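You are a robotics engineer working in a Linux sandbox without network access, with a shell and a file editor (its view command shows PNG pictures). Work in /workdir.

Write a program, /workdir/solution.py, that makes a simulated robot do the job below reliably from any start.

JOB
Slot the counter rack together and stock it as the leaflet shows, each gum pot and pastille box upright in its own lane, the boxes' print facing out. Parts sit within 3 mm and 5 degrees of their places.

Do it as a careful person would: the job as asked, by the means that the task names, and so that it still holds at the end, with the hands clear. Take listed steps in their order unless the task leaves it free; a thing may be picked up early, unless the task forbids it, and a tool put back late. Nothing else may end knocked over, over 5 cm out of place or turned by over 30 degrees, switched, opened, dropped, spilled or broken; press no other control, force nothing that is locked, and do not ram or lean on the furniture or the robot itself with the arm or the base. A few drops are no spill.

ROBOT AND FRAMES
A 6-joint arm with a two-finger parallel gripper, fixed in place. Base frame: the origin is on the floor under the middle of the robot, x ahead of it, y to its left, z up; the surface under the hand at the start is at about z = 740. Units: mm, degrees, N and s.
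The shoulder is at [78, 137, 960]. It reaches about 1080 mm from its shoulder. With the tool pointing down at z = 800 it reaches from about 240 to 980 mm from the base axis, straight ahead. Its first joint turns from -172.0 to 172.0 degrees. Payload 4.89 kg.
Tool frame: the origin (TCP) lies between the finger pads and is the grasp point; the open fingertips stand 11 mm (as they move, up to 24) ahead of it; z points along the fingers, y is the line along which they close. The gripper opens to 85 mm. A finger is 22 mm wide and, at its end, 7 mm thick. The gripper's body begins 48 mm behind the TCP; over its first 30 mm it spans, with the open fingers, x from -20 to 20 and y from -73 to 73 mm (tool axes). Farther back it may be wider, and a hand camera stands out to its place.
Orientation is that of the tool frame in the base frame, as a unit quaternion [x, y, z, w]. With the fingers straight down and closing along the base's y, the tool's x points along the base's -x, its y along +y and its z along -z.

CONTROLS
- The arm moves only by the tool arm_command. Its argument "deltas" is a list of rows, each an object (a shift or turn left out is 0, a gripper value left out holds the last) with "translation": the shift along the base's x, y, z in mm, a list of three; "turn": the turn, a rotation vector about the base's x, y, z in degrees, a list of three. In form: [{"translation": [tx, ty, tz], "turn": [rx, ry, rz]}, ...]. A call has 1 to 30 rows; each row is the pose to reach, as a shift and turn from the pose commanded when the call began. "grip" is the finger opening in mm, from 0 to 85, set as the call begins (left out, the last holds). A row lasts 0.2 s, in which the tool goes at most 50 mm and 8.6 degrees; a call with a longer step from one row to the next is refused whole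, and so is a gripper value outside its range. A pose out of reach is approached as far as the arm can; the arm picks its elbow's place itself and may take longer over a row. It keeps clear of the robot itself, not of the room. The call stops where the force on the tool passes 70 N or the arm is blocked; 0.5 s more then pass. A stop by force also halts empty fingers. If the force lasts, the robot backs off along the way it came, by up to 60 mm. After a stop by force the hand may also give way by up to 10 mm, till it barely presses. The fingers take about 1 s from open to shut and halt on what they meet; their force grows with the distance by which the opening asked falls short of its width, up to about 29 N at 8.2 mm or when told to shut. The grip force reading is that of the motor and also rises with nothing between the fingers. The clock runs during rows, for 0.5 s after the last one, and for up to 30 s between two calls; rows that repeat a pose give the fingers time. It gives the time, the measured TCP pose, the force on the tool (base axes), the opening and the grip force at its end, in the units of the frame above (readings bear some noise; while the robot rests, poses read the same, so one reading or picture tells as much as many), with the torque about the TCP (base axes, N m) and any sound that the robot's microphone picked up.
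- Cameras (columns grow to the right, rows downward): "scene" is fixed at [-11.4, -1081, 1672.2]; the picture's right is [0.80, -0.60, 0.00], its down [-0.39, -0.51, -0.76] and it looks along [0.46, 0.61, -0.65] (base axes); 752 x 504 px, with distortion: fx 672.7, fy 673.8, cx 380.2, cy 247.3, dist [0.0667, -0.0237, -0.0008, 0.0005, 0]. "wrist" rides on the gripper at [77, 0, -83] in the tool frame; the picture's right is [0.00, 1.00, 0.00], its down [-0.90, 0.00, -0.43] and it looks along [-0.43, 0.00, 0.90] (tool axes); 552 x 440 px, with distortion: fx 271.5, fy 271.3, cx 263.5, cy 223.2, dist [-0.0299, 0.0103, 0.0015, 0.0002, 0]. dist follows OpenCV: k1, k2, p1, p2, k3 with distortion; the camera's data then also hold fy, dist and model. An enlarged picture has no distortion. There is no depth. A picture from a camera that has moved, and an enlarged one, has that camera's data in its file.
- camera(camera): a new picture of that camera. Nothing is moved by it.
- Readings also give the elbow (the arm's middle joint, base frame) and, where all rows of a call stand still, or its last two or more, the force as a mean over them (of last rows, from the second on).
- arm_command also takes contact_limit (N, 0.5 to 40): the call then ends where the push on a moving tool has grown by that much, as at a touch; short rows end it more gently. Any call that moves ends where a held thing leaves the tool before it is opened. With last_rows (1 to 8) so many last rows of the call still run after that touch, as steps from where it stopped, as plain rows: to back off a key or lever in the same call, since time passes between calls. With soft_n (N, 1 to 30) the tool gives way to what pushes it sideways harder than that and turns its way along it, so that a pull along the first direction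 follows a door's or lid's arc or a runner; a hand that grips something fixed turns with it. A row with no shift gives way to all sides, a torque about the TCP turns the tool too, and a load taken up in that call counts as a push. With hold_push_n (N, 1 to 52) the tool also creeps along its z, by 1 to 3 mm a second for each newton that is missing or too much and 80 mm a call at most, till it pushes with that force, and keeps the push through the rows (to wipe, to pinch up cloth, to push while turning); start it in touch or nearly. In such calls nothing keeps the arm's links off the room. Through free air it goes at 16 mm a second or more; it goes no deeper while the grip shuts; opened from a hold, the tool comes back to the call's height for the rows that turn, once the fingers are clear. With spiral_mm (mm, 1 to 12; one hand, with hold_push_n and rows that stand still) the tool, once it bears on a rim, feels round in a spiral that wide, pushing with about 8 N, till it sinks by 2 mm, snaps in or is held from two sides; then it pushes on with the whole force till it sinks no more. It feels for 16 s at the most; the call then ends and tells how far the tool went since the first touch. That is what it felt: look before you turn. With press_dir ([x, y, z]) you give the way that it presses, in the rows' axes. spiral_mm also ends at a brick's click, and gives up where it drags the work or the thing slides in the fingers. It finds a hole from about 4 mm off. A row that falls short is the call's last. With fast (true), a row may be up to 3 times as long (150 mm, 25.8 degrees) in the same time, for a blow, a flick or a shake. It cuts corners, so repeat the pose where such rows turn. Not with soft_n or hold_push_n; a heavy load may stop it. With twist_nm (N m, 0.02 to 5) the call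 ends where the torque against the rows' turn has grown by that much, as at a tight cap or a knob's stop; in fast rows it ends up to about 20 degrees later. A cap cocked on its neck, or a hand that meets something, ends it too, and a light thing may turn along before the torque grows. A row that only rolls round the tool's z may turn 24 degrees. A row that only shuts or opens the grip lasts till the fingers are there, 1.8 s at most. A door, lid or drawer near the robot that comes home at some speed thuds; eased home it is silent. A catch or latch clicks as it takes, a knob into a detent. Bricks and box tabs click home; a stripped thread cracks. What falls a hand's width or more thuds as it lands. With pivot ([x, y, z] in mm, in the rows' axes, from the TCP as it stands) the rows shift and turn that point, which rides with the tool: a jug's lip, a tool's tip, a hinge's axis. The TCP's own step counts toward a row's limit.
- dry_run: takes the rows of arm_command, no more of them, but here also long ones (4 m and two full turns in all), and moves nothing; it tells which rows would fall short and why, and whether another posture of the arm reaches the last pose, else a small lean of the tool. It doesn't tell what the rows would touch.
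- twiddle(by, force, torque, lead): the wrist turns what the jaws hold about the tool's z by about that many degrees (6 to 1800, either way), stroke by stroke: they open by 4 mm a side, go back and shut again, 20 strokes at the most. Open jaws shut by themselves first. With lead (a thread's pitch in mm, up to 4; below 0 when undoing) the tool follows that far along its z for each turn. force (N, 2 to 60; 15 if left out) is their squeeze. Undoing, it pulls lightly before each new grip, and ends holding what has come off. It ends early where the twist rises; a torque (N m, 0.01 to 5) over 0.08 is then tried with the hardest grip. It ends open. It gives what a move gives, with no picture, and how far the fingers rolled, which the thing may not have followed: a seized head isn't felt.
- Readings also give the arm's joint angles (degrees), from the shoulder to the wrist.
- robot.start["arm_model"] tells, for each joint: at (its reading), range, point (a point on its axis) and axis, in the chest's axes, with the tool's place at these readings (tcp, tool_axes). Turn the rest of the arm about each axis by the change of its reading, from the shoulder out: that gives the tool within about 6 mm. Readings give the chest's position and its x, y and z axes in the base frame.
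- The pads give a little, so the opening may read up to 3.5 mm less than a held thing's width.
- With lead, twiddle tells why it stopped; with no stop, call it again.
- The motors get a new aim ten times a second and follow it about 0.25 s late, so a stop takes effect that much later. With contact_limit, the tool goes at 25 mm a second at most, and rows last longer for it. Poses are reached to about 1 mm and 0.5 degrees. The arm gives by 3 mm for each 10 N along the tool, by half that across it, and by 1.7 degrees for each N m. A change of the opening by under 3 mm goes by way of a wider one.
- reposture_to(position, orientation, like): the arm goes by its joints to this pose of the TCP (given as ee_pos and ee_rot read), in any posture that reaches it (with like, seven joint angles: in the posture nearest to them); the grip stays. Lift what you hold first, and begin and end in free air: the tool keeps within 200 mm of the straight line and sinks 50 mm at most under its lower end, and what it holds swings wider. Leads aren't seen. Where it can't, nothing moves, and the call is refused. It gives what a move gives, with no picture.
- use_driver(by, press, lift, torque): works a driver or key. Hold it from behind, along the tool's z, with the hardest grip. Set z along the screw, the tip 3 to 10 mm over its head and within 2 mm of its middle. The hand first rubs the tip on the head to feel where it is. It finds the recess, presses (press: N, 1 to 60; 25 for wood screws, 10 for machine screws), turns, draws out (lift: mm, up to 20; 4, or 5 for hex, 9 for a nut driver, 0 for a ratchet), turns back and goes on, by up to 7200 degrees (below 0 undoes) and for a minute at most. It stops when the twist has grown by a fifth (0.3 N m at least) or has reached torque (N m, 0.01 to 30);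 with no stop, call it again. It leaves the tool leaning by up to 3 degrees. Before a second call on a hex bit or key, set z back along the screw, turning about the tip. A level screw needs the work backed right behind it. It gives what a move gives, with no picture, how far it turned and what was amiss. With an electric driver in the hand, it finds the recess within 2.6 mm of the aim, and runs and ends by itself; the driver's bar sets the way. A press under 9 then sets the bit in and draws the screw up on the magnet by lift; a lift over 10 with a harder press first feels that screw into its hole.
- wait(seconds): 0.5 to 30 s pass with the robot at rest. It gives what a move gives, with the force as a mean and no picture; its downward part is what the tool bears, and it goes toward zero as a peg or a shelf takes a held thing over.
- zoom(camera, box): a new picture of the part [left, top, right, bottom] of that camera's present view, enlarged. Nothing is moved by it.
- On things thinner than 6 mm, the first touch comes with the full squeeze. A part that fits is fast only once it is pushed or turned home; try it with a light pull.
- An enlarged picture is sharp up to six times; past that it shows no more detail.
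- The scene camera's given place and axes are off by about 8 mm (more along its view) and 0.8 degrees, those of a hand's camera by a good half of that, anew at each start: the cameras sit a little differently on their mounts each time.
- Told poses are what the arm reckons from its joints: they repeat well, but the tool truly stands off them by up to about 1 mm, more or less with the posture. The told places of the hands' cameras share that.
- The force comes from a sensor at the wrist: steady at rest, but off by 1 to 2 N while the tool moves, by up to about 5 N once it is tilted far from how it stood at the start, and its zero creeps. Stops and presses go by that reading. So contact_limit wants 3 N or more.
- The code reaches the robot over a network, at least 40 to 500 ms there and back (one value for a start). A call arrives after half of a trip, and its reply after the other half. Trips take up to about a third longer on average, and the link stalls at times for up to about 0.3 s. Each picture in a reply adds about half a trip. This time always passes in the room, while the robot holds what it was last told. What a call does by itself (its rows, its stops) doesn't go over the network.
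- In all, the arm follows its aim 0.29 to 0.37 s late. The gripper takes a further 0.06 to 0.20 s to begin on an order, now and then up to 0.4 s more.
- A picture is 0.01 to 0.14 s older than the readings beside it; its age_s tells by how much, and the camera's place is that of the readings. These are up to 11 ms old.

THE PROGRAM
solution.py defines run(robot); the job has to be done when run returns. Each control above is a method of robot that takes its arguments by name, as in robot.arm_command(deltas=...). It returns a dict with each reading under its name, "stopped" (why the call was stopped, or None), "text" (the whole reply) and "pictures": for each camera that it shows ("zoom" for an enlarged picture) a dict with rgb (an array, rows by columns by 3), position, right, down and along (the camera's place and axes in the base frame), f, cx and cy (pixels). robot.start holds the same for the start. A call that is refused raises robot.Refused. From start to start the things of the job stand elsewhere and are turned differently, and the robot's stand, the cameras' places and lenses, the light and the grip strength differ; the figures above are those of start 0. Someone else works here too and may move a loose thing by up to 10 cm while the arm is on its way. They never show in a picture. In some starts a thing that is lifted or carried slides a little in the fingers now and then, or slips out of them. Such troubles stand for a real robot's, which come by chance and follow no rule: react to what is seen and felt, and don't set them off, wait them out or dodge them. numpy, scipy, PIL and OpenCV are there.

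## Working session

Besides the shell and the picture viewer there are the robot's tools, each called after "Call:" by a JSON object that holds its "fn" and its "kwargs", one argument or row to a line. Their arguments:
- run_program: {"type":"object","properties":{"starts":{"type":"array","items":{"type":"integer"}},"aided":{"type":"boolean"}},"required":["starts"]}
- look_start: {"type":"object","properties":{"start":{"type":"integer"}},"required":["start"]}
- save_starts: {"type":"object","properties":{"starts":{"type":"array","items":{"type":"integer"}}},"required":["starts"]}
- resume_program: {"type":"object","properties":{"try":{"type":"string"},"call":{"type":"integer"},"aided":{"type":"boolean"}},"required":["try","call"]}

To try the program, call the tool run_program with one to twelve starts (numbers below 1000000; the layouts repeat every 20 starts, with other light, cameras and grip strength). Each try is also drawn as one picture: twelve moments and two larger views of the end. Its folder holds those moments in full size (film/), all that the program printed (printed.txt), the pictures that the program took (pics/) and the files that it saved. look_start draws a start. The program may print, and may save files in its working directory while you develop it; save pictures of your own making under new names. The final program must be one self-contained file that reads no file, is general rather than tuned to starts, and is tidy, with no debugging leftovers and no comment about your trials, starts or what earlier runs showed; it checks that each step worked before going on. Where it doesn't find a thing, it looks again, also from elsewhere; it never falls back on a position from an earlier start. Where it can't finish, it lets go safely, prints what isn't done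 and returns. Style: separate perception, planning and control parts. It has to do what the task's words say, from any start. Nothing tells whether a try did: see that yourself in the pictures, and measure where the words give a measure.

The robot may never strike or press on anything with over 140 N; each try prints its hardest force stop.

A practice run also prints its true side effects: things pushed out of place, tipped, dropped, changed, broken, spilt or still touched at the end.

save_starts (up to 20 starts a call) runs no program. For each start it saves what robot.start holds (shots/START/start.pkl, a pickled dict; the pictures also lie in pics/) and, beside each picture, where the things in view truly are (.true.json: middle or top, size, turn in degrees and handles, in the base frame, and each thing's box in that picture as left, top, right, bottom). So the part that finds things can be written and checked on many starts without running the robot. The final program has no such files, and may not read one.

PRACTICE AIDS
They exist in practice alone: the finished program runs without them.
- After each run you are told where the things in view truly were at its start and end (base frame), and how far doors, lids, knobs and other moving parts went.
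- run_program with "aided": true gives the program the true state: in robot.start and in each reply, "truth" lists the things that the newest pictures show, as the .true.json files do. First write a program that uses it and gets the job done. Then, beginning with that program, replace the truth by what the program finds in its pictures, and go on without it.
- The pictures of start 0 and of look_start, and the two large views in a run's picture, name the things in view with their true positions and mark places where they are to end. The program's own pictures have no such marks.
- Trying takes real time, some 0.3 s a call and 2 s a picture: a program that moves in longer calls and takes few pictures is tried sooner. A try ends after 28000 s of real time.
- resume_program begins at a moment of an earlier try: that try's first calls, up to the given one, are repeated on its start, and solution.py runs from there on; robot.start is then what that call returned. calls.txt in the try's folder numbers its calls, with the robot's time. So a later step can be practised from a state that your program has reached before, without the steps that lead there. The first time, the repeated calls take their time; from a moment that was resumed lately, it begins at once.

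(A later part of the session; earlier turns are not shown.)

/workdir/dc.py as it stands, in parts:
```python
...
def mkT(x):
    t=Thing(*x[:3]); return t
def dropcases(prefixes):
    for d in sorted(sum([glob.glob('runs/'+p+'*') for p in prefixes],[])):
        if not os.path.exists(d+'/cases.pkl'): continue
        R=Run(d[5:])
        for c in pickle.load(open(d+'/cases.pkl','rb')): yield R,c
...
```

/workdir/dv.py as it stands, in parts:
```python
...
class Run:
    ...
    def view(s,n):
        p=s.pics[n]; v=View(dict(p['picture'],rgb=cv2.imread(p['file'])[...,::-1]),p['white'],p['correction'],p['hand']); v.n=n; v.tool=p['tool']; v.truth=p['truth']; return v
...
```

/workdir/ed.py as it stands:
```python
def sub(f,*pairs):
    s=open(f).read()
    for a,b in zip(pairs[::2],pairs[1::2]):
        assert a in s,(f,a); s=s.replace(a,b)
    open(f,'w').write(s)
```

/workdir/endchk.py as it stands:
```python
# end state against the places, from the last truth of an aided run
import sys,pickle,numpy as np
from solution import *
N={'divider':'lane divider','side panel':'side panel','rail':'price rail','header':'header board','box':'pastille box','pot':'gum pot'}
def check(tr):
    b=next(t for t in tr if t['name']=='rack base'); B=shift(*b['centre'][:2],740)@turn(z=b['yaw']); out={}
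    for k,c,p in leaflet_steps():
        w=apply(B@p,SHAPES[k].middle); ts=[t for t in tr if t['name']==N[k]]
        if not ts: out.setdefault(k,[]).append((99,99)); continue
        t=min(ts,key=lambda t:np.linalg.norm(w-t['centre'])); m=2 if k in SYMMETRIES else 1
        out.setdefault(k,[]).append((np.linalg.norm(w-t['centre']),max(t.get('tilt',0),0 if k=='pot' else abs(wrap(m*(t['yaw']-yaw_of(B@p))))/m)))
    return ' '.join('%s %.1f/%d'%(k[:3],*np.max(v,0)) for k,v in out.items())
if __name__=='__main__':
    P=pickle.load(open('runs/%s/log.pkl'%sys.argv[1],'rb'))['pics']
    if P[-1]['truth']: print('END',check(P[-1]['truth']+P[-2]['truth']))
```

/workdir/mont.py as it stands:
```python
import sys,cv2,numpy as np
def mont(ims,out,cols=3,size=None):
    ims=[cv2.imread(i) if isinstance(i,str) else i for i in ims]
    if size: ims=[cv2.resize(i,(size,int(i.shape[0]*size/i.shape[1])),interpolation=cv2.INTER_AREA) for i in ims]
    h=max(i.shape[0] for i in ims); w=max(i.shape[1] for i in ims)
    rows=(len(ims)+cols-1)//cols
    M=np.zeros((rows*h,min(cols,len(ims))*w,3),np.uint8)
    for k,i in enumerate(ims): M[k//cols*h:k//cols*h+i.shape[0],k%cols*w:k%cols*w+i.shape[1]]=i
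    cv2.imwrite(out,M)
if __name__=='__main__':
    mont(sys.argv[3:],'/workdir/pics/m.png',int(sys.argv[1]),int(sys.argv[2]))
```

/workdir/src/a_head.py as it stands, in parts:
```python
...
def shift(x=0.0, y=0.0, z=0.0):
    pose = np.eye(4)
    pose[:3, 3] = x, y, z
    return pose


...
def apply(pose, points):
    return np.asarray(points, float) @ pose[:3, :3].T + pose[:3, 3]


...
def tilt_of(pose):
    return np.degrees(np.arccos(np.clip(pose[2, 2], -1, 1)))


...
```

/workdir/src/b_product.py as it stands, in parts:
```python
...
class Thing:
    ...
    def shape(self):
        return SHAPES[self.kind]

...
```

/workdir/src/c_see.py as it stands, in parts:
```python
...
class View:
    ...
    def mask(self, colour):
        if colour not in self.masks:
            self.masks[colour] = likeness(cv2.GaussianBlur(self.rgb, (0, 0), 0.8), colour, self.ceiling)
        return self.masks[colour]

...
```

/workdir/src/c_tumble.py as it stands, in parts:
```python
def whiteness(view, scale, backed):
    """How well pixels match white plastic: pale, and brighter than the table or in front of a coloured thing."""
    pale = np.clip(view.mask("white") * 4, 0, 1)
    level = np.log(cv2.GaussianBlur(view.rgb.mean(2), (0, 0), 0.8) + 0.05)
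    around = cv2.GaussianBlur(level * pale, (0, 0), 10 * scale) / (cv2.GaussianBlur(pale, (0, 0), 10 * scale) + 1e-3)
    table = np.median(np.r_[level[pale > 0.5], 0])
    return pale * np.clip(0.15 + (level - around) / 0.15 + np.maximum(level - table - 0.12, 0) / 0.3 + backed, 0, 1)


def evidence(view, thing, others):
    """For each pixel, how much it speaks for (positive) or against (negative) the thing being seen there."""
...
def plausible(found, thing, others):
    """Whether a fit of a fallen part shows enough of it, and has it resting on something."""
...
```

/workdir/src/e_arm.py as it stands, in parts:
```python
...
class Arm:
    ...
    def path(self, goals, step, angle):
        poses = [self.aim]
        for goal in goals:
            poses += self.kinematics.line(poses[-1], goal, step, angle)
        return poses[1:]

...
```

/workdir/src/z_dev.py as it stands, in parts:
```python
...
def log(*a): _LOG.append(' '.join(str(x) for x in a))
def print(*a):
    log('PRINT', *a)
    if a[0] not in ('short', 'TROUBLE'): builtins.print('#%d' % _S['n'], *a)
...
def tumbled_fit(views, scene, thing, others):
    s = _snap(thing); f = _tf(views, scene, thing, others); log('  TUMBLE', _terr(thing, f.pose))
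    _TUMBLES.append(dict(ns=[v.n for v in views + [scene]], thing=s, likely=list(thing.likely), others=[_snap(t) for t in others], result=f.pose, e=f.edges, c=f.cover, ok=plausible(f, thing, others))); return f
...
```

View /workdir/pics/m.png

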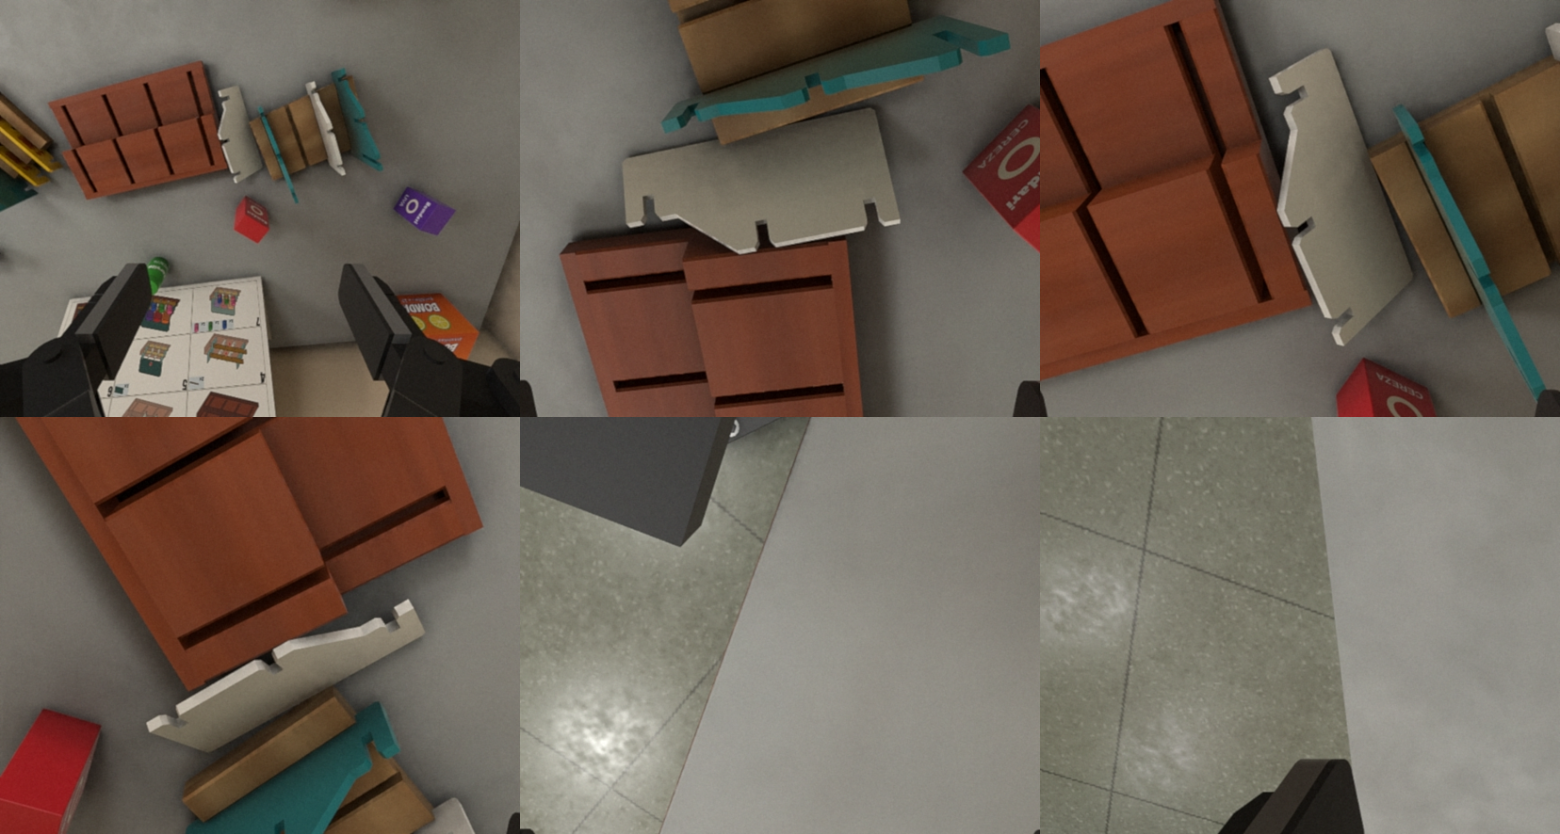

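```bash
cd /workdir && cat t27.py t11.py dc.py; sed -n 110,190p src/b_product.py; grep -n "def \|^class " src/c_see.py
```

```text
# studies of real runs, again (others taken from the next logged fit)
from dv import *
import sys,re
from multiprocessing import Pool
from endchk import N
def cases(prefixes):
    for name in sorted(os.listdir('runs')):
        if not name.startswith(tuple(prefixes)): continue
        n=0
        for l in open('runs/%s/log.txt'%name):
            if l[0]=='#': n=int(l.split()[0][1:])
            if l.startswith('>> find'): who=l.split(None,3)[2:]
            if 'tumbled_fit' in l: yield name,n,who[0],who[1].strip(),re.search(r"e\d.\d\d c\d.\d\d",l)[0]
def one(c):
    name,n,col,kind,was=c; R=Run(name); vs=[R.view(k) for k in (n-5,n-3,n-1,n)]
    k=next(k for k,f in enumerate(R.fits) if f['n']>n and 'spread' in f); _,t0,f,o=R.case(k); o=o+[m for m,_ in t0.members()]
    A=np.zeros((3,3)); b=np.zeros(3)
    for v in vs[:3]:
        d=unit(v.pose[:3,:3]@np.r_[(v.size/2-v.middle)/v.f,1]); M=np.eye(3)-np.outer(d,d); A+=M; b+=M@v.eye
    place=np.linalg.solve(A,b); trs=[x for v in vs for x in v.truth if x['name']==N[kind]]
    me=min((x for x in o if x.name==col+' '+kind),key=lambda x:np.linalg.norm((x.centre-place)[:2])); o=[Thing(x.kind,x.colour,x.pose) for x in o if x is not me]
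    t=Thing(kind,col,shift(*(np.r_[place[:2],765]-SHAPES[kind].middle))); g=tumbled_fit(vs[:3],vs[3],t,o); cen=apply(g.pose,t.shape.middle)
    tr=min(trs,key=lambda x:np.linalg.norm(cen-x['centre'])); ag=0 if kind in UPRIGHTS else (print_agreement if kind in STOCK else notch_agreement)(vs,t,g.pose,o)
    return '%s #%d %s %s | e%.2f c%.2f %s err %.1f tilt %d/%d ag %.2f xz %.2f'%(name[-3:],n,kind,was,g.edges,g.cover,'ok' if plausible(g,t,o) else 'NO',np.linalg.norm(cen-tr['centre']),tr['tilt'],tilt_of(g.pose),ag,g.pose[0,2])
if __name__=='__main__': print('\n'.join(Pool(2).map(one,[c for c in cases(sys.argv[1:]) if c[0][-3:]!='156' or c[1]>230],1)))
from dc import *
from multiprocessing import Pool
C=list(dropcases(['020','021']))
def one(i):
    R,c=C[i]
    t=mkT(c['thing']); o=[mkT(x) for x in c['others']]; vs=[R.view(n) for n in c['ns'][2:]]
    t.pose=shift(*(np.r_[c['true']['centre'][:2],760]+(8,-8,0)-t.shape.middle)); t0=time.process_time()
    f=tumbled_fit(vs[:3],vs[3],t,o); p=f.pose
    return f.pose,' '.join(map(str,[i,t.kind,'%.0fs'%(time.process_time()-t0),(apply(p,t.shape.middle)-c['true']['centre']).round(1).tolist(),c['true']['tilt'],round(tilt_of(p)),'e%.2f c%.2f'%(f.edges,f.cover),'' if plausible(f,t,o) else 'IMPLAUSIBLE']))
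if __name__=='__main__':
    I=[int(a) for a in sys.argv[1:]] or [i for i in range(len(C)) if i!=3]
    with Pool(2) as p: out=p.map(one,I,1)
    print('\n'.join(o[1] for o in out))
    if not sys.argv[1:]: pickle.dump(dict(zip(I,[o[0] for o in out])),open('t11.pkl','wb'))
from dv import *
import sys
def mkT(x):
    t=Thing(*x[:3]); return t
def dropcases(prefixes):
    for d in sorted(sum([glob.glob('runs/'+p+'*') for p in prefixes],[])):
        if not os.path.exists(d+'/cases.pkl'): continue
        R=Run(d[5:])
        for c in pickle.load(open(d+'/cases.pkl','rb')): yield R,c
if __name__=='__main__':
    ims=[]
    for i,(R,c) in enumerate(dropcases(sys.argv[1:])):
        print(i,c['thing'][:2],c['true']['centre'],c['true']['tilt'],end=' | '); ims.append(R.raw(c['ns'][3]))
    print(c['true'])
    mont(ims,'/workdir/pics/m.png',6,230)
        return np.concatenate([apply(t.pose, t.shape.vertices) for t in [self, *self.load]])

    @property
    def surface(self):
        """Points on the edges, and on the faces that are about level."""
        pose, shape = self.pose, self.shape
        points = apply(pose, np.r_[shape.points, shape.skin[np.abs(shape.normals @ pose[2, :3]) > 0.5]])
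        return points[points[:, 2] > TABLE_Z + 2]

    def matches(self, pose):
        """Whether the thing lies at a pose, within what the job allows."""
        error, middle = inverse(pose) @ self.pose, self.shape.middle
        yaw = 0 if self.kind == "pot" else min(abs(wrap(yaw_of(error) - a)) for a in SYMMETRIES.get(self.kind, (0,)))
        distance = np.linalg.norm(apply(error, middle) - middle)
        return distance < (3.0 if self.kind in STOCK else 2.2) and max(yaw, tilt_of(error)) < 4

    def hand_to(self, holder, local=None):
        pose = self.pose if local is None else holder.pose @ local
        if self.holder:
            self.holder.load.remove(self)
        if holder:
            holder.load.append(self)
        self.holder = holder
        self.pose = pose

    def members(self):
        """The thing and what it holds, each with its pose in the thing's frame."""
        return [(self, np.eye(4))] + [(part, part.local) for part in self.load]


def height_of(shape, pose):
    """How far a shape is above the table."""
    return apply(pose, shape.vertices)[:, 2].min() - TABLE_Z - shape.low[2] * abs(pose[2, 2])


def settled(shape, pose):
    """A seen pose, made level where it nearly is, and then set on the table where it nearly is."""
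    level = levelled(pose @ shift(*shape.middle)) @ shift(*-shape.middle)
    pose = level if np.linalg.norm(apply(level, shape.vertices) - apply(pose, shape.vertices), axis=1).max() < 2.2 else pose
    gap = height_of(shape, pose)
    return shift(z=-gap) @ pose if gap < 2.5 else pose


def groove_offsets(stand):
    count = round(2 * stand.shape.high[1] / GROOVE_PITCH)
    return (np.arange(count) - (count - 1) / 2) * GROOVE_PITCH


def bedded(shape, pose, stand):
    """The pose of a plate on the floor of the groove over which it stands, or None if there is no such groove."""
    local = inverse(stand.pose) @ pose
    x, y, z = min(apply(local, shape.vertices), key=lambda corner: corner[2])
    over = abs(x) < stand.shape.high[0] and np.abs(groove_offsets(stand) - y).min() < 5 and z < STAND_HEIGHT + 8
    return shift(z=GROOVE_FLOOR - z) @ pose if over and abs(local[1, 1]) > 0.98 else None


def fingertip(opening):
    """How far the fingertips stand ahead of the TCP."""
    return np.sqrt(57.15 ** 2 - (opening / 2 - 5.3) ** 2) - 32.7


def finger_blocks(opening):
    """The fingers and their links as (xs, ys, zs) blocks in the tool frame."""
    tip, inner = fingertip(opening), opening / 2
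    outer = 62 + inner / 4
    one_side = [(11, inner, inner + 7, tip - 38, tip), (7.5, inner, inner + 13.5, tip - 38, tip - 6),
                (14, inner, inner + 30, tip - 48, tip - 37), (14, inner, (inner + 32 + outer) / 2, -43, tip - 48),
                (20, inner / 2, inner + 16, -60, tip - 58), (14, 0, outer, -85, -43), (20, 0, 42, -95, -48)]
    return [((-x, x), sorted((s * y0, s * y1)), (z0, z1)) for x, y0, y1, z0, z1 in one_side for s in (-1, 1)]


HOUSING_BLOCKS = [((-38, 38), (-40, 40), (-190, -92)), ((38, 100), (-14, 14), (-125, -78)),
                  ((-55, -30), (-14, 14), (-120, -80)), ((-45, 45), (-45, 45), (-300, -190))]


10:def likeness(rgb, colour, ceiling):
28:def camera_pose(picture):
34:def table_colour(picture):
41:class View:
44:    def __init__(self, picture, white, correction, hand=()):
58:    def eye(self):
61:    def mask(self, colour):
66:    def project(self, points):
70:    def colours(self, points):
74:    def on_level(self, pixel, z):
78:    def scale(self, point):
82:    def frames(self, points):
87:    def shows(self, points, triangles=()):
97:    def paint(self, canvas, triangles, value, corner=(0, 0)):
102:    def depths(self, triangles):
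110:    def blank(self):
114:def triangles_of(things):
118:class Edges:
123:    def __init__(self, view, members, pose, others):
149:    def scan(self, pose, frame, reach):
176:    def support(self, pose, frame, moves, cell):
187:    def nearest(self, pose, frame, reach):
200:class Fit:
206:    def score(self):
210:    def good(self):
214:def fit(views, thing, pose, spread, others=(), frame=None):
219:    def moved(six):
248:def refit(views, thing, narrow, wide, others, frame=None, margin=0.08):
257:def seat_of(views, part, others):
268:def colour_cover(view, members, pose, others):
287:def outline_matches(view, thing, rests):
298:    def around(seed):
304:        def small(image):
346:def standing_poses(kind):
351:def search(view, thing, rests, others=(), doubt=1.0):
368:def mount_correction(sightings):
379:    def residuals(x):
391:def scene_correction(view, sightings):
395:    def residuals(x):
```

```bash
cd /workdir && sed -n 1,286p src/c_see.py; cat dv.py
```

```text
# ================================================================ perception

HUES = {"red": (0, 10), "brown": (13.5, 7.5), "orange": (21, 8), "pure orange": (22.6, 5.4), "wood": (31, 6.5),
        "yellow": (44, 9.7), "green": (116, 25), "teal": (178, 26), "glossy teal": (135, 62), "blue": (222, 15),
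        "purple": (268, 22), "pink": (335, 15)}
# The narrower colours by which things are told from their neighbours in a search.
DISTINCT = {"orange": "pure orange"}


def likeness(rgb, colour, ceiling):
    """How well white-balanced pixels (the table is 1, 1, 1) match a colour, from 0 to 1.

    A channel at the sensor's ceiling may truly be brighter, so such a pixel stands for a range of hues.
    """
    hue, saturation, value = cv2.split(cv2.cvtColor(np.float32(rgb), cv2.COLOR_RGB2HSV))
    if colour == "white":
        return np.clip((0.32 - saturation) / 0.12, 0, 1) * np.clip((value - 0.6) / 0.5, 0, 1)
    middle, width = HUES[colour]
    burnt = np.clip((rgb / ceiling - 0.94) / 0.04, 0, 1)
    swing = wrap(cv2.cvtColor(np.float32(rgb * (1 + burnt / 2)), cv2.COLOR_RGB2HSV)[..., 0] - hue)
    miss = wrap(middle - hue)
    miss -= np.clip(miss, np.minimum(swing, 0), np.maximum(swing, 0))
    palest = 0.15 if colour == "wood" else 0.25 - 0.08 * burnt.max(-1)
    return (np.exp(-np.square(np.square(miss / width))) * np.clip((saturation - palest) / 0.15, 0, 1)
            * np.clip((value - 0.12) / 0.1, 0, 1))


def camera_pose(picture):
    pose = shift(*picture["position"])
    pose[:3, :3] = Rotation.from_matrix(np.c_[picture["right"], picture["down"], picture["along"]]).as_matrix()
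    return pose


def table_colour(picture):
    pixels = picture["rgb"].reshape(-1, 3).astype(np.float32)
    pixels = pixels[(pixels.max(1) > 70) & (pixels.max(1) < 250)]
    saturation = 1 - pixels.min(1) / pixels.max(1)
    return np.median(pixels[saturation < max(0.25, np.percentile(saturation, 40))], axis=0)


class View:
    """A white-balanced picture without distortion, and the camera that took it."""

    def __init__(self, picture, white, correction, hand=()):
        self.f, self.middle = picture["f"], np.array([picture["cx"], picture["cy"]])
        rgb = np.ascontiguousarray(picture["rgb"])
        if "dist" in picture:
            lens = np.array([[self.f, 0, picture["cx"]], [0, self.f, picture["cy"]], [0, 0, 1]])
            rgb = cv2.undistort(rgb, lens, np.array(picture["dist"], float))
        self.rgb, self.ceiling = np.float32(rgb / white), np.float32(255 / white)
        self.size = np.array(rgb.shape[1::-1])
        self.told = camera_pose(picture)
        self.pose = self.told @ correction
        self.hand = np.reshape(hand, (-1, 3, 3))
        self.masks = {}

    @property
    def eye(self):
        return self.pose[:3, 3]

    def mask(self, colour):
        if colour not in self.masks:
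            self.masks[colour] = likeness(cv2.GaussianBlur(self.rgb, (0, 0), 0.8), colour, self.ceiling)
        return self.masks[colour]

    def project(self, points):
        local = apply(inverse(self.pose), points)
        return local[..., :2] / np.maximum(local[..., 2:], 1.0) * self.f + self.middle

    def colours(self, points):
        columns, rows = np.int32(self.project(points) + 0.5).T
        return self.rgb[rows, columns]

    def on_level(self, pixel, z):
        ray = self.pose[:3, :3] @ np.r_[(pixel - self.middle) / self.f, 1]
        return self.eye + ray * (z - self.eye[2]) / min(ray[2], -1e-3)

    def scale(self, point):
        """Pixels per mm at a point."""
        return self.f / max(apply(inverse(self.pose), point)[2], 30.0)

    def frames(self, points):
        """Which points lie in the picture."""
        pixels = self.project(points)
        return np.all((pixels > 4) & (pixels < self.size - 5), axis=1)

    def shows(self, points, triangles=()):
        """Which points lie in the picture and are hidden neither by the triangles nor by the hand."""
        shown = self.frames(points)
        corners = np.concatenate([np.reshape(triangles, (-1, 3, 3)), self.hand]) - self.eye
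        corners = corners[np.abs(np.linalg.det(corners)) > 1.0]
        if len(corners) and shown.any():
            weights = np.linalg.inv(corners.transpose(0, 2, 1)) @ (points[shown] - self.eye).T
            shown[shown] = ~((weights.min(1) >= 0) & (weights.sum(1) > 1.006)).any(0)
        return shown

    def paint(self, canvas, triangles, value, corner=(0, 0)):
        for triangle in np.int32(np.clip(self.project(triangles) - corner, -4000, 4000) * 8):
            cv2.fillConvexPoly(canvas, triangle, value, shift=3)
        return canvas

    def depths(self, triangles):
        """For each pixel, roughly how far ahead the nearest of the triangles lies."""
        points = scatter(triangles, 200000)[0]
        points = points[self.frames(points)]
        depths = np.full(self.size[::-1], 1e4, np.float32)
        np.minimum.at(depths, tuple(np.int32(self.project(points) + 0.5).T[::-1]), (points - self.eye) @ self.pose[:3, 2])
        return np.where(self.paint(self.blank(), triangles, 1), cv2.morphologyEx(depths, cv2.MORPH_OPEN, np.ones((11, 11))), 1e4)

    def blank(self):
        return np.zeros(self.size[::-1], np.uint8)


def triangles_of(things):
    return np.concatenate([np.empty((0, 3, 3))] + [apply(t.pose, t.shape.triangles) for t in things])


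class Edges:
    """The edges of a thing that a view should show, and the search for them across their direction."""

    STEP = 0.5

    def __init__(self, view, members, pose, others):
        self.view = view
        hiding = np.concatenate([triangles_of(others)] + [apply(pose @ at, t.shape.triangles) for t, at in members])
        eye, up = apply(inverse(pose), view.eye), pose[2, :3]
        rows, colours, expected = [], [], []
        for thing, at in members:
            shape = thing.shape
            points = apply(at, shape.points)
            tangents, first, second = (v @ at[:3, :3].T for v in (shape.tangents, shape.first, shape.second))
            sight = unit(eye - points)
            facing = np.array([(first * sight).sum(1), (second * sight).sum(1)])
            crease = facing.min(0) > 0
            swap = np.where(crease, second @ up > first @ up, facing[1] > facing[0])[:, None]
            face, beyond = np.where(swap, second, first), np.where(swap, first, second)
            usable = ((face * sight).sum(1) > 0.1) & (~crease | ((face - beyond) @ up > 0.4))
            expected += list(np.where((thing.colour == "white") & (face @ up < 0.5), 0.2, 1.0)[usable])
            outward = beyond - (face * beyond).sum(1, keepdims=True) * face
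            rows.append(np.stack([points, tangents, unit(outward)], 1)[usable])
            colours += [thing.colour] * usable.sum()
        rows = np.concatenate(rows)
        shown = view.shows(apply(pose, rows[:, 0]), hiding)
        self.points, self.tangents, self.outward = rows[shown].transpose(1, 0, 2)
        self.colours, self.expected = np.array(colours)[shown], np.array(expected)[shown]
        rounding = 0.6 if members[0][0].kind in ("box", "pot") else 0.35
        self.grain = max(1.0, rounding * view.scale(apply(pose, members[0][0].shape.middle)))

    def scan(self, pose, frame, reach):
        """Edge strength by offset in pixels, and how each offset changes as the thing moves in a frame."""
        view, points = self.view, apply(pose, self.points)
        pixels = view.project(points)
        along = unit(view.project(apply(pose, self.points + 0.1 * self.tangents)) - pixels)
        across = along[:, ::-1] * [1, -1]
        across *= np.sign(((view.project(apply(pose, self.points + 0.1 * self.outward)) - pixels) * across)
                          .sum(1, keepdims=True))
        offsets = np.arange(-int(reach) - 4, int(reach) + 4.1, self.STEP)
        spots = np.float32(pixels[:, None] + offsets[:, None] * across[:, None])
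        lines = np.mean([cv2.remap(view.rgb, spots + np.float32(k * along[:, None]), None, cv2.INTER_LINEAR,
                                   borderMode=cv2.BORDER_REPLICATE) for k in (-1.5, -0.5, 0.5, 1.5)], axis=0)
        smooth = gaussian_filter1d(lines, 1.6, axis=1)
        change = gaussian_filter1d(lines, 1.6, axis=1, order=1) / self.STEP
        alike = np.zeros(lines.shape[:2])
        for colour in set(self.colours):
            alike[self.colours == colour] = likeness(smooth[self.colours == colour], colour, view.ceiling)
        darker = change.sum(2) < 0
        gate = np.minimum(2 * np.roll(alike, 4, 1), 1) * np.where(darker, 1, np.clip(2 - 2.5 * np.roll(alike, -4, 1), 0, 1))
        gate[:, :4] = gate[:, -4:] = 0

        local = apply(inverse(view.pose), points)
        pull = np.c_[across, -(across * local[:, :2]).sum(1) / local[:, 2]] * (view.f / local[:, 2:])
        pull = pull @ view.pose[:3, :3].T @ frame[:3, :3]
        slopes = np.c_[pull, np.radians(np.cross(apply(inverse(frame), points), pull))]
        return offsets, np.linalg.norm(change, axis=2), gate, slopes

    def support(self, pose, frame, moves, cell):
        """How much edge each of many small moves would lay the points on; the moves lie a cell apart."""
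        slopes = self.scan(pose, frame, 1)[3]
        wanted = np.float32(moves) @ np.float32(slopes.T)
        offsets, contrast, gate, _ = self.scan(pose, frame, min(np.abs(wanted).max() + 2, 80))
        blur = max((np.abs(slopes) * cell).max() * 0.6, 0.3) / self.STEP
        strength = gaussian_filter1d(np.tanh(contrast / 0.08) * gate, blur, axis=1)
        strength[:, [0, -1]] = 0
        index = np.clip(wanted / self.STEP + len(offsets) / 2, 0, len(offsets) - 1).astype(np.int16)
        return strength[np.arange(len(slopes)), index].sum(1)

    def nearest(self, pose, frame, reach):
        """For each edge point the offset of the likeliest edge, whether there is one, and the slopes."""
        offsets, contrast, gate, slopes = self.scan(pose, frame, reach)
        before, after = np.roll(contrast, 1, 1), np.roll(contrast, -1, 1)
        merit = ((contrast >= before) & (contrast > after) & (contrast * gate > 0.012) & (np.abs(offsets) <= reach)) \
            * np.sqrt(contrast) * gate * np.exp(-np.square(offsets / reach))
        at = np.arange(len(merit)), merit.argmax(1)
        bend = np.minimum(before[at] - 2 * contrast[at] + after[at], -1e-6)
        exact = offsets[at[1]] + self.STEP * np.clip((before[at] - after[at]) / bend / 2, -1, 1)
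        return exact, (merit[at] > 0) * np.tanh(contrast[at] / 0.04), slopes


@dataclass
class Fit:
    pose: np.ndarray
    edges: float = 0.0
    cover: float = 0.0

    @property
    def score(self):
        return self.edges * self.cover

    @property
    def good(self):
        return self.edges > 0.45 and self.cover > 0.35


def fit(views, thing, pose, spread, others=(), frame=None):
    """Fits a thing's edges to some views. The spread is the doubt in shift and turn, in the frame's axes."""
    members, spread = thing.members(), np.array(spread, float)
    frame = pose if frame is None else frame

    def moved(six):
        return frame @ nudge(six) @ inverse(frame) @ pose, frame @ shift(*six[:3])

    move = np.zeros(6)
    for share in (2.0, 0.6):
        outlines = [e for e in (Edges(view, members, moved(move)[0], others) for view in views) if len(e.points) >= 12]
        if not outlines:
            return Fit(pose)
        leverage = np.abs(np.concatenate([e.scan(*moved(move), 1)[3] for e in outlines])).max(0) * spread * share
        counts = np.clip(np.ceil(leverage / 1.2), 1, 10) * (np.argsort(np.argsort(-leverage)) < 3)
        cell = spread * share / np.maximum(counts, 1) * (counts > 0)
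        moves = np.stack(np.meshgrid(*[np.arange(-n, n + 1) for n in counts]), -1).reshape(-1, 6) * cell
        support = sum(e.support(*moved(move), moves, cell) for e in outlines)
        move += moves[np.argmax(support * (1 - 0.004 * np.square(moves / spread / share).sum(1)))]
    for reach in (4, 3, 2.5, 2, 2, 2):
        stiffness, pull, matched = np.diag(spread ** -2), -move / spread ** 2, []
        for edges in outlines:
            offsets, found, slopes = edges.nearest(*moved(move), reach * edges.grain)
            weights = found / (1 + np.square(3 * offsets / reach / edges.grain)) / (0.7 * edges.grain) ** 2
            stiffness += slopes.T * weights @ slopes
            pull += slopes.T @ (weights * offsets)
            matched.append((found > 0) & (np.abs(offsets) < 1.3 * edges.grain))
        move += np.linalg.solve(stiffness, pull)
    matched, expected = np.concatenate(matched), np.concatenate([e.expected for e in outlines])
    pose = moved(move)[0]
    right, shown = np.sum([colour_cover(view, members, pose, others) for view in views], axis=0)
    return Fit(pose, matched.sum() / np.maximum(matched, expected).sum(), right / shown)


def refit(views, thing, narrow, wide, others, frame=None, margin=0.08):
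    """Fits a thing close to where it was, unless a wider search explains the views clearly better."""
    close = fit(views, thing, thing.pose, narrow, others, frame)
    if close.edges > 1 - 2 * margin:
        return close
    far = fit(views, thing, thing.pose, wide, others, frame)
    return far if far.edges > close.edges + margin else close


def seat_of(views, part, others):
    """The pose of a part that was put in the rack, or None where it is not there. A plate can only stand too high."""
    if part.kind in STOCK:
        found = fit(views, part, part.pose, (2.5, 2.5, 0.05, 0.05, 0.05, 3), others)
        return found.pose if found.edges > 0.4 and found.cover > 0.4 else None
    found = refit(views, part, (0.3, 0.3, 0.1, 0.05, 0.05, 0.1), (0.05, 0.7, 3, 0.05, 1, 0.1), others)
    if found.edges < 0.3 or found.cover < 0.12:
        return None
    return found.pose if (found.pose - part.pose)[2, 3] > 2.2 else part.pose


def colour_cover(view, members, pose, others):
    """The visible surface that has the right colour, and all of it that is neither too dark nor too bright to tell."""
    placed = [apply(pose @ at, thing.shape.triangles) for thing, at in members]
    hiding = np.concatenate([triangles_of(others)] + placed)
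    random, right, shown = np.random.default_rng(0), 0.0, 1e-6
    for (thing, _), triangles in zip(members, placed):
        normals = np.cross(triangles[:, 1] - triangles[:, 0], triangles[:, 2] - triangles[:, 0])
        areas = np.abs((normals * unit(triangles[:, 0] - view.eye)).sum(1))
        chosen = triangles[random.choice(len(areas), 400, p=areas / areas.sum())]
        points = (chosen * random.dirichlet([1, 1, 1], 400)[:, :, None]).sum(1)
        columns, rows = np.int32(view.project(points[view.shows(points, hiding)]) + 0.5).T
        weight = areas.sum() * (0.1 if thing.colour == "white" else 1)
        alike, pixels = np.minimum(2 * view.mask(thing.colour)[rows, columns], 1), view.rgb[rows, columns]
        legible = (pixels.max(1) - 0.12) / 0.1 * (np.median(pixels / view.ceiling, axis=1) < 0.96)
        right += weight * alike.sum()
        shown += weight * np.clip(np.maximum(legible, alike), 0.2, 1).sum()
    return right, shown


import glob,pickle,json,time,os
for f in sorted(glob.glob('/workdir/'+os.environ.get('SRC','src')+'/[a-y]_*.py')): exec(compile(open(f).read(),f,'exec'))
from mont import mont
np.set_printoptions(suppress=True,precision=2,linewidth=200)
def mk():
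    T={'base':Thing('base','brown'),'ps':Thing('panel stand','wood'),'rs':Thing('rail stand','wood')}
    for k,c,y in(('divider','white',-19),('divider','white',19),('side panel','teal',-57),('side panel','teal',57)): Thing(k,c).hand_to(T['ps'],shift(0,y,8))
    for k,c,y in(('rail','yellow',38),('rail','yellow',0),('header','teal',-38)): Thing(k,c).hand_to(T['rs'],shift(0,y,8))
    for c in('pink','green','blue'): T[c]=Thing('pot',c)
    for c in('orange','red','purple'): T[c]=Thing('box',c)
    return T
def truths(tr):
    g=lambda n:[t for t in tr if t['name']==n]; P=lambda ts:shift(*np.mean([t['centre'][:2] for t in ts],0),740)@turn(z=ts[0]['yaw'])
    D={'base':P(g('rack base')),'ps':P(g('side panel')),'rs':P(g('price rail')[1:])}
    for c,t in zip(('pink','green','blue'),g('gum pot')): D[c]=P([t])
    for c,t in zip(('orange','red','purple'),g('pastille box')): D[c]=P([t])
    return D
def overlay(view,items,im=None,k=1):
    if im is None: im=cv2.resize(np.uint8(np.clip(view.rgb[...,::-1]*.55,0,1)**.75*255),None,fx=k,fy=k,interpolation=cv2.INTER_CUBIC)
    for th,pose,*o in items:
        e=Edges(view,th.members(),pose,o[0] if o else [])
        for u in (view.project(apply(pose,e.points))+.5)*k: cv2.circle(im,(int(u[0]),int(u[1])),0 if k==1 else 1,(255,0,255),-1)
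    return im
class Run:
    def __init__(s,name):
        s.dir=glob.glob('/workdir/runs/'+name)[-1]; L=pickle.load(open(s.dir+'/log.pkl','rb')); s.fits=L['fits']
        files=sorted(glob.glob(s.dir+'/pics/*_zoom.png'),key=lambda f:int(os.path.basename(f).split('_')[0]))
        ps=[p for p in L['pics'] if p['n']]
        for p,f in zip(ps,files): p['file']=f
        s.pics={p['n']:p for p in ps}
    def view(s,n):
        p=s.pics[n]; v=View(dict(p['picture'],rgb=cv2.imread(p['file'])[...,::-1]),p['white'],p['correction'],p['hand']); v.n=n; v.tool=p['tool']; v.truth=p['truth']; return v
    def raw(s,n): return cv2.imread(s.pics[n]['file'])
    def case(s,k):
        f=s.fits[k]
        def mkT(x):
            t=Thing(*x[:3])
            for kind,c,l in x[3]: Thing(kind,c).hand_to(t,l)
            return t
        return s.view(f['n']),mkT(f['thing']),f,[mkT(o) for o in f['others']]
    def show(s,k,pose=None):
        v,t,f,o=s.case(k); return overlay(v,[(t,f['result'] if pose is None else pose,o)])
```

```bash
cd /workdir && cat > t30.py <<'E'
# all logged studies again: t30.py pos|neg [kind] [indices]
from dc import *
from endchk import N
from multiprocessing import Pool
def allcases():
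    for i,(R,c) in enumerate(dropcases(['020','021'])):
        if i==3: continue
        t=mkT(c['thing']); t.pose=shift(*(np.r_[c['true']['centre'][:2],760]+(8,-8,0)-t.shape.middle))
        yield 'd%d'%i,R,c['ns'][2:],t,[mkT(x) for x in c['others']],c['true']
    for name in sorted(os.listdir('runs')):
        if name<'037' or not os.path.exists('runs/%s/log.pkl'%name): continue
        R=Run(name)
        for c in pickle.load(open(R.dir+'/log.pkl','rb'))['tumbles']:
            t=mkT(c['thing']); t.likely=c['likely']; o=[mkT(x) for x in c['others']]
            trs=[x for n in c['ns'] for x in R.pics[n]['truth'] or () if x['name']==N[t.kind] and np.linalg.norm((t.centre-x['centre'])[:2])<60
                 and all(np.linalg.norm(y.centre-x['centre'])>8 for y in o if y.kind==t.kind)]
            yield '%s#%d'%(name.replace('_start','/'),c['ns'][-1]),R,c['ns'],t,o,trs[0] if trs else None
C=list(allcases())
def one(i):
    name,R,ns,t,o,tr=C[i]; vs=[R.view(n) for n in ns]; t0=time.process_time()
    f=tumbled_fit(vs[:3],vs[3],t,o); ok=plausible(f,t,o)
    err=np.linalg.norm(apply(f.pose,t.shape.middle)-tr['centre']) if tr else -1
    bad=(not ok or err>3 or abs(tr['tilt']-tilt_of(f.pose))>4) if tr else ok
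    return f.pose,'%d %s %s %.0fs e%.2f c%.2f'%(i,name,t.kind[:3],time.process_time()-t0,f.edges,f.cover)+(' BAD ok=%d err%.1f %s/%d'%(ok,err,tr and tr['tilt'],tilt_of(f.pose)) if bad else '')
if __name__=='__main__':
    I=[int(a) for a in sys.argv[1:] if a.isdigit()] or [i for i,c in enumerate(C) if (c[5] is None)==(sys.argv[1]=='neg') and c[3].kind.startswith((sys.argv[2:]+[''])[0])]
    with Pool(2) as p: out=p.map(one,I,1)
    print(' | '.join(o[1] for o in out))
    P=pickle.load(open('t30.pkl','rb')) if os.path.exists('t30.pkl') else {}
    P.update({C[i][0]:o[0] for i,o in zip(I,out) if 'BAD' not in o[1] and C[i][5]}); pickle.dump(P,open('t30.pkl','wb'))
E
export OMP_NUM_THREADS=1 OPENBLAS_NUM_THREADS=1; time python3 t30.py pos div
```

```text
5 d6 div 9s e0.83 c0.96 | 12 d13 div 12s e0.80 c0.88 | 14 d15 div 11s e0.87 c0.56 | 18 d19 div 11s e0.97 c0.95 | 22 d23 div 10s e0.95 c0.99 | 26 d27 div 11s e0.97 c0.99 | 30 d31 div 10s e0.96 c0.96 | 37 037/103#71 div 14s e0.39 c0.80 BAD ok=0 err11.4 46/174 | 39 037/103#88 div 14s e0.45 c0.74 BAD ok=0 err8.9 46/29 | 54 037/103#211 div 14s e0.39 c0.89 BAD ok=0 err11.5 46/10 | 102 037/103#652 div 13s e0.39 c0.84 BAD ok=0 err10.1 46/171 | 117 037/105#39 div 10s e0.98 c0.97 | 118 037/105#55 div 10s e0.95 c0.99 | 119 037/105#82 div 9s e0.91 c0.89 | 120 037/105#109 div 9s e0.93 c0.79 | 124 037/106#39 div 10s e0.94 c0.98 | 125 037/106#78 div 10s e0.92 c0.95 | 126 037/106#106 div 9s e0.91 c0.77 | 127 037/106#134 div 10s e0.90 c0.49 | 133 037/108#37 div 8s e0.82 c0.94 | 134 037/108#66 div 8s e0.94 c0.94 | 135 037/108#92 div 8s e0.91 c0.89
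real	1m59.890s
user	3m49.787s
sys	0m1.876s
```

```bash
cd /workdir && cat > t31.py <<'E'
from t30 import *
ims=[]
for i in (37,5,12,124):
    name,R,ns,t,o,tr=C[i]
    for n in ns[:1]+ns[2:3]:
        v=R.view(n); rgb=cv2.GaussianBlur(v.rgb,(0,0),2)
        ims.append(R.raw(n)); ims.append(np.uint8(np.clip((evidence(v,t,o)+.8)/1.8,0,1)*255)[...,None].repeat(3,2))
        w=np.log((rgb[...,:2].mean(2)+.02)/(rgb[...,2]+.02)); ims.append(np.uint8(np.clip(.5+w/.3,0,1)*255)[...,None].repeat(3,2))
mont(ims,'pics/m.png',6,270)
E
python3 t31.py
```

```text
(no output)
```

View /workdir/pics/m.png

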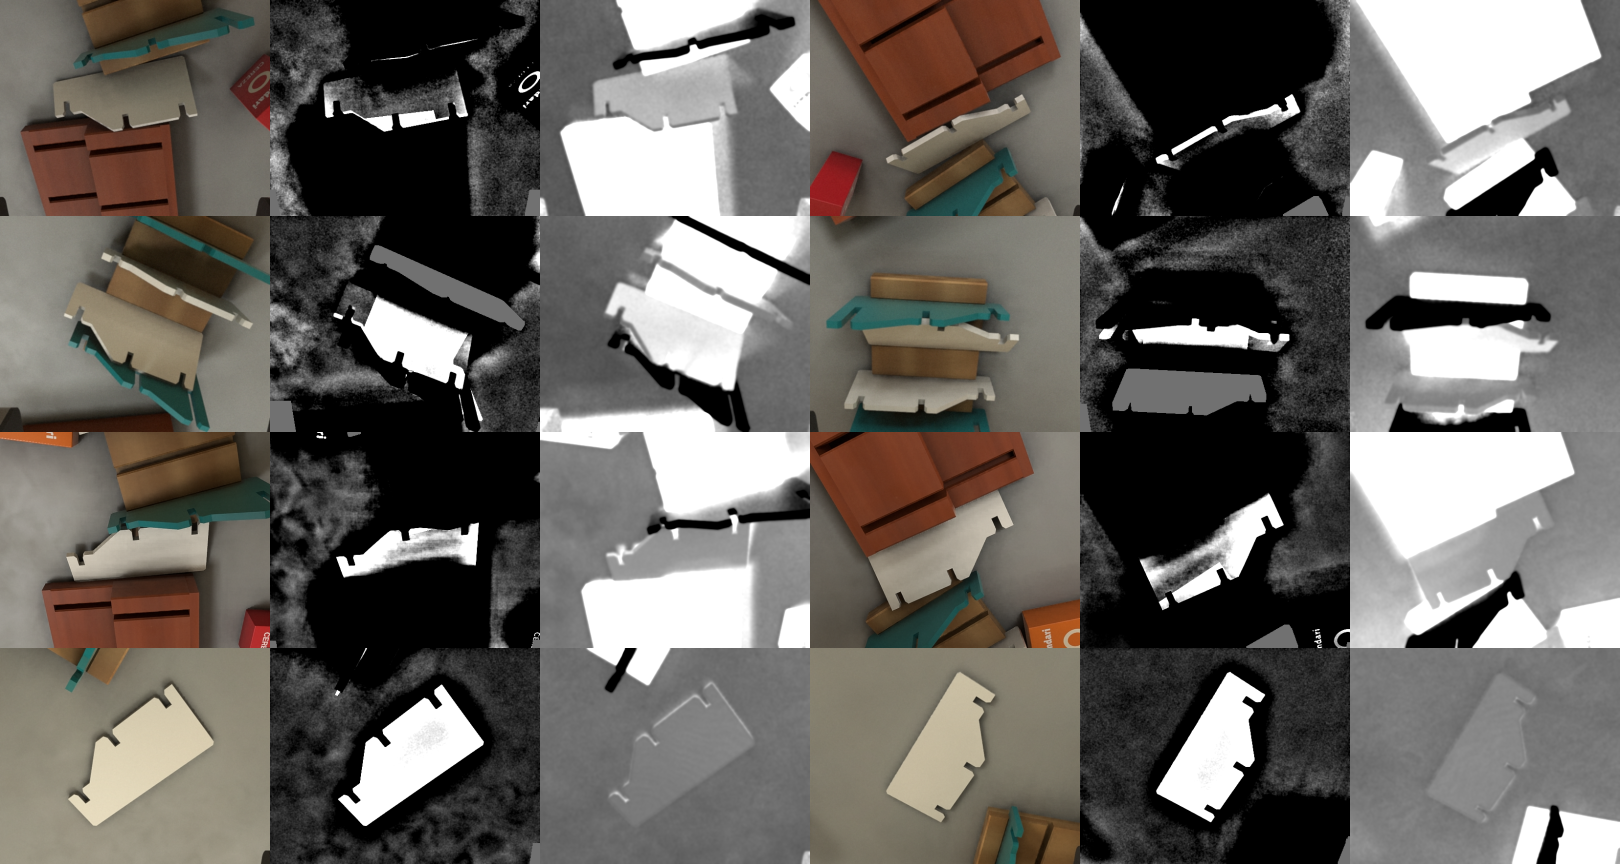

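```bash
cd /workdir && python3 - <<'E'
from ed import sub
sub('src/c_tumble.py','''    """How well pixels match white plastic: pale, and brighter than the table or in front of a coloured thing."""
    pale = np.clip(view.mask("white") * 4, 0, 1)
    level = np.log(cv2.GaussianBlur(view.rgb.mean(2), (0, 0), 0.8) + 0.05)
    around = cv2.GaussianBlur(level * pale, (0, 0), 10 * scale) / (cv2.GaussianBlur(pale, (0, 0), 10 * scale) + 1e-3)
    table = np.median(np.r_[level[pale > 0.5], 0])
    return pale * np.clip(0.15 + (level - around) / 0.15 + np.maximum(level - table - 0.12, 0) / 0.3 + backed, 0, 1)
''','''    """How well pixels match white plastic: pale, and brighter or warmer than the table, or before a coloured thing."""
    def above_table(image, margin):
        return np.maximum(image - np.median(np.r_[image[pale > 0.5], 0]) - margin, 0)

    pale = np.clip(view.mask("white") * 4, 0, 1)
    level = np.log(cv2.GaussianBlur(view.rgb.mean(2), (0, 0), 0.8) + 0.05)
    warmth = np.log(cv2.GaussianBlur(view.rgb, (0, 0), 1.5) + 0.02) @ (0.5, 0.5, -1)
    around = cv2.GaussianBlur(level * pale, (0, 0), 10 * scale) / (cv2.GaussianBlur(pale, (0, 0), 10 * scale) + 1e-3)
    standout = (level - around) / 0.15 + above_table(level, 0.12) / 0.3 + np.minimum(above_table(warmth, 0.03) / 0.05, 0.8)
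    return pale * np.clip(0.15 + standout + backed, 0, 1)
''')
E
export OMP_NUM_THREADS=1 OPENBLAS_NUM_THREADS=1; time python3 t30.py pos div
```

```text
5 d6 div 9s e0.83 c0.96 | 12 d13 div 13s e0.80 c0.88 | 14 d15 div 10s e0.87 c0.56 | 18 d19 div 10s e0.97 c0.95 | 22 d23 div 10s e0.95 c0.99 | 26 d27 div 11s e0.97 c0.99 | 30 d31 div 10s e0.96 c0.96 | 37 037/103#71 div 11s e0.82 c0.83 | 39 037/103#88 div 10s e0.85 c0.86 | 54 037/103#211 div 11s e0.84 c0.86 | 102 037/103#652 div 13s e0.55 c0.92 BAD ok=0 err6.0 46/33 | 117 037/105#39 div 10s e0.98 c0.97 | 118 037/105#55 div 11s e0.95 c0.99 | 119 037/105#82 div 11s e0.91 c0.89 | 120 037/105#109 div 13s e0.93 c0.79 | 124 037/106#39 div 12s e0.94 c0.98 | 125 037/106#78 div 12s e0.92 c0.95 | 126 037/106#106 div 13s e0.91 c0.77 | 127 037/106#134 div 12s e0.90 c0.49 | 133 037/108#37 div 11s e0.82 c0.94 | 134 037/108#66 div 12s e0.94 c0.94 | 135 037/108#92 div 12s e0.91 c0.89
real	2m9.847s
user	4m6.736s
sys	0m1.699s
```

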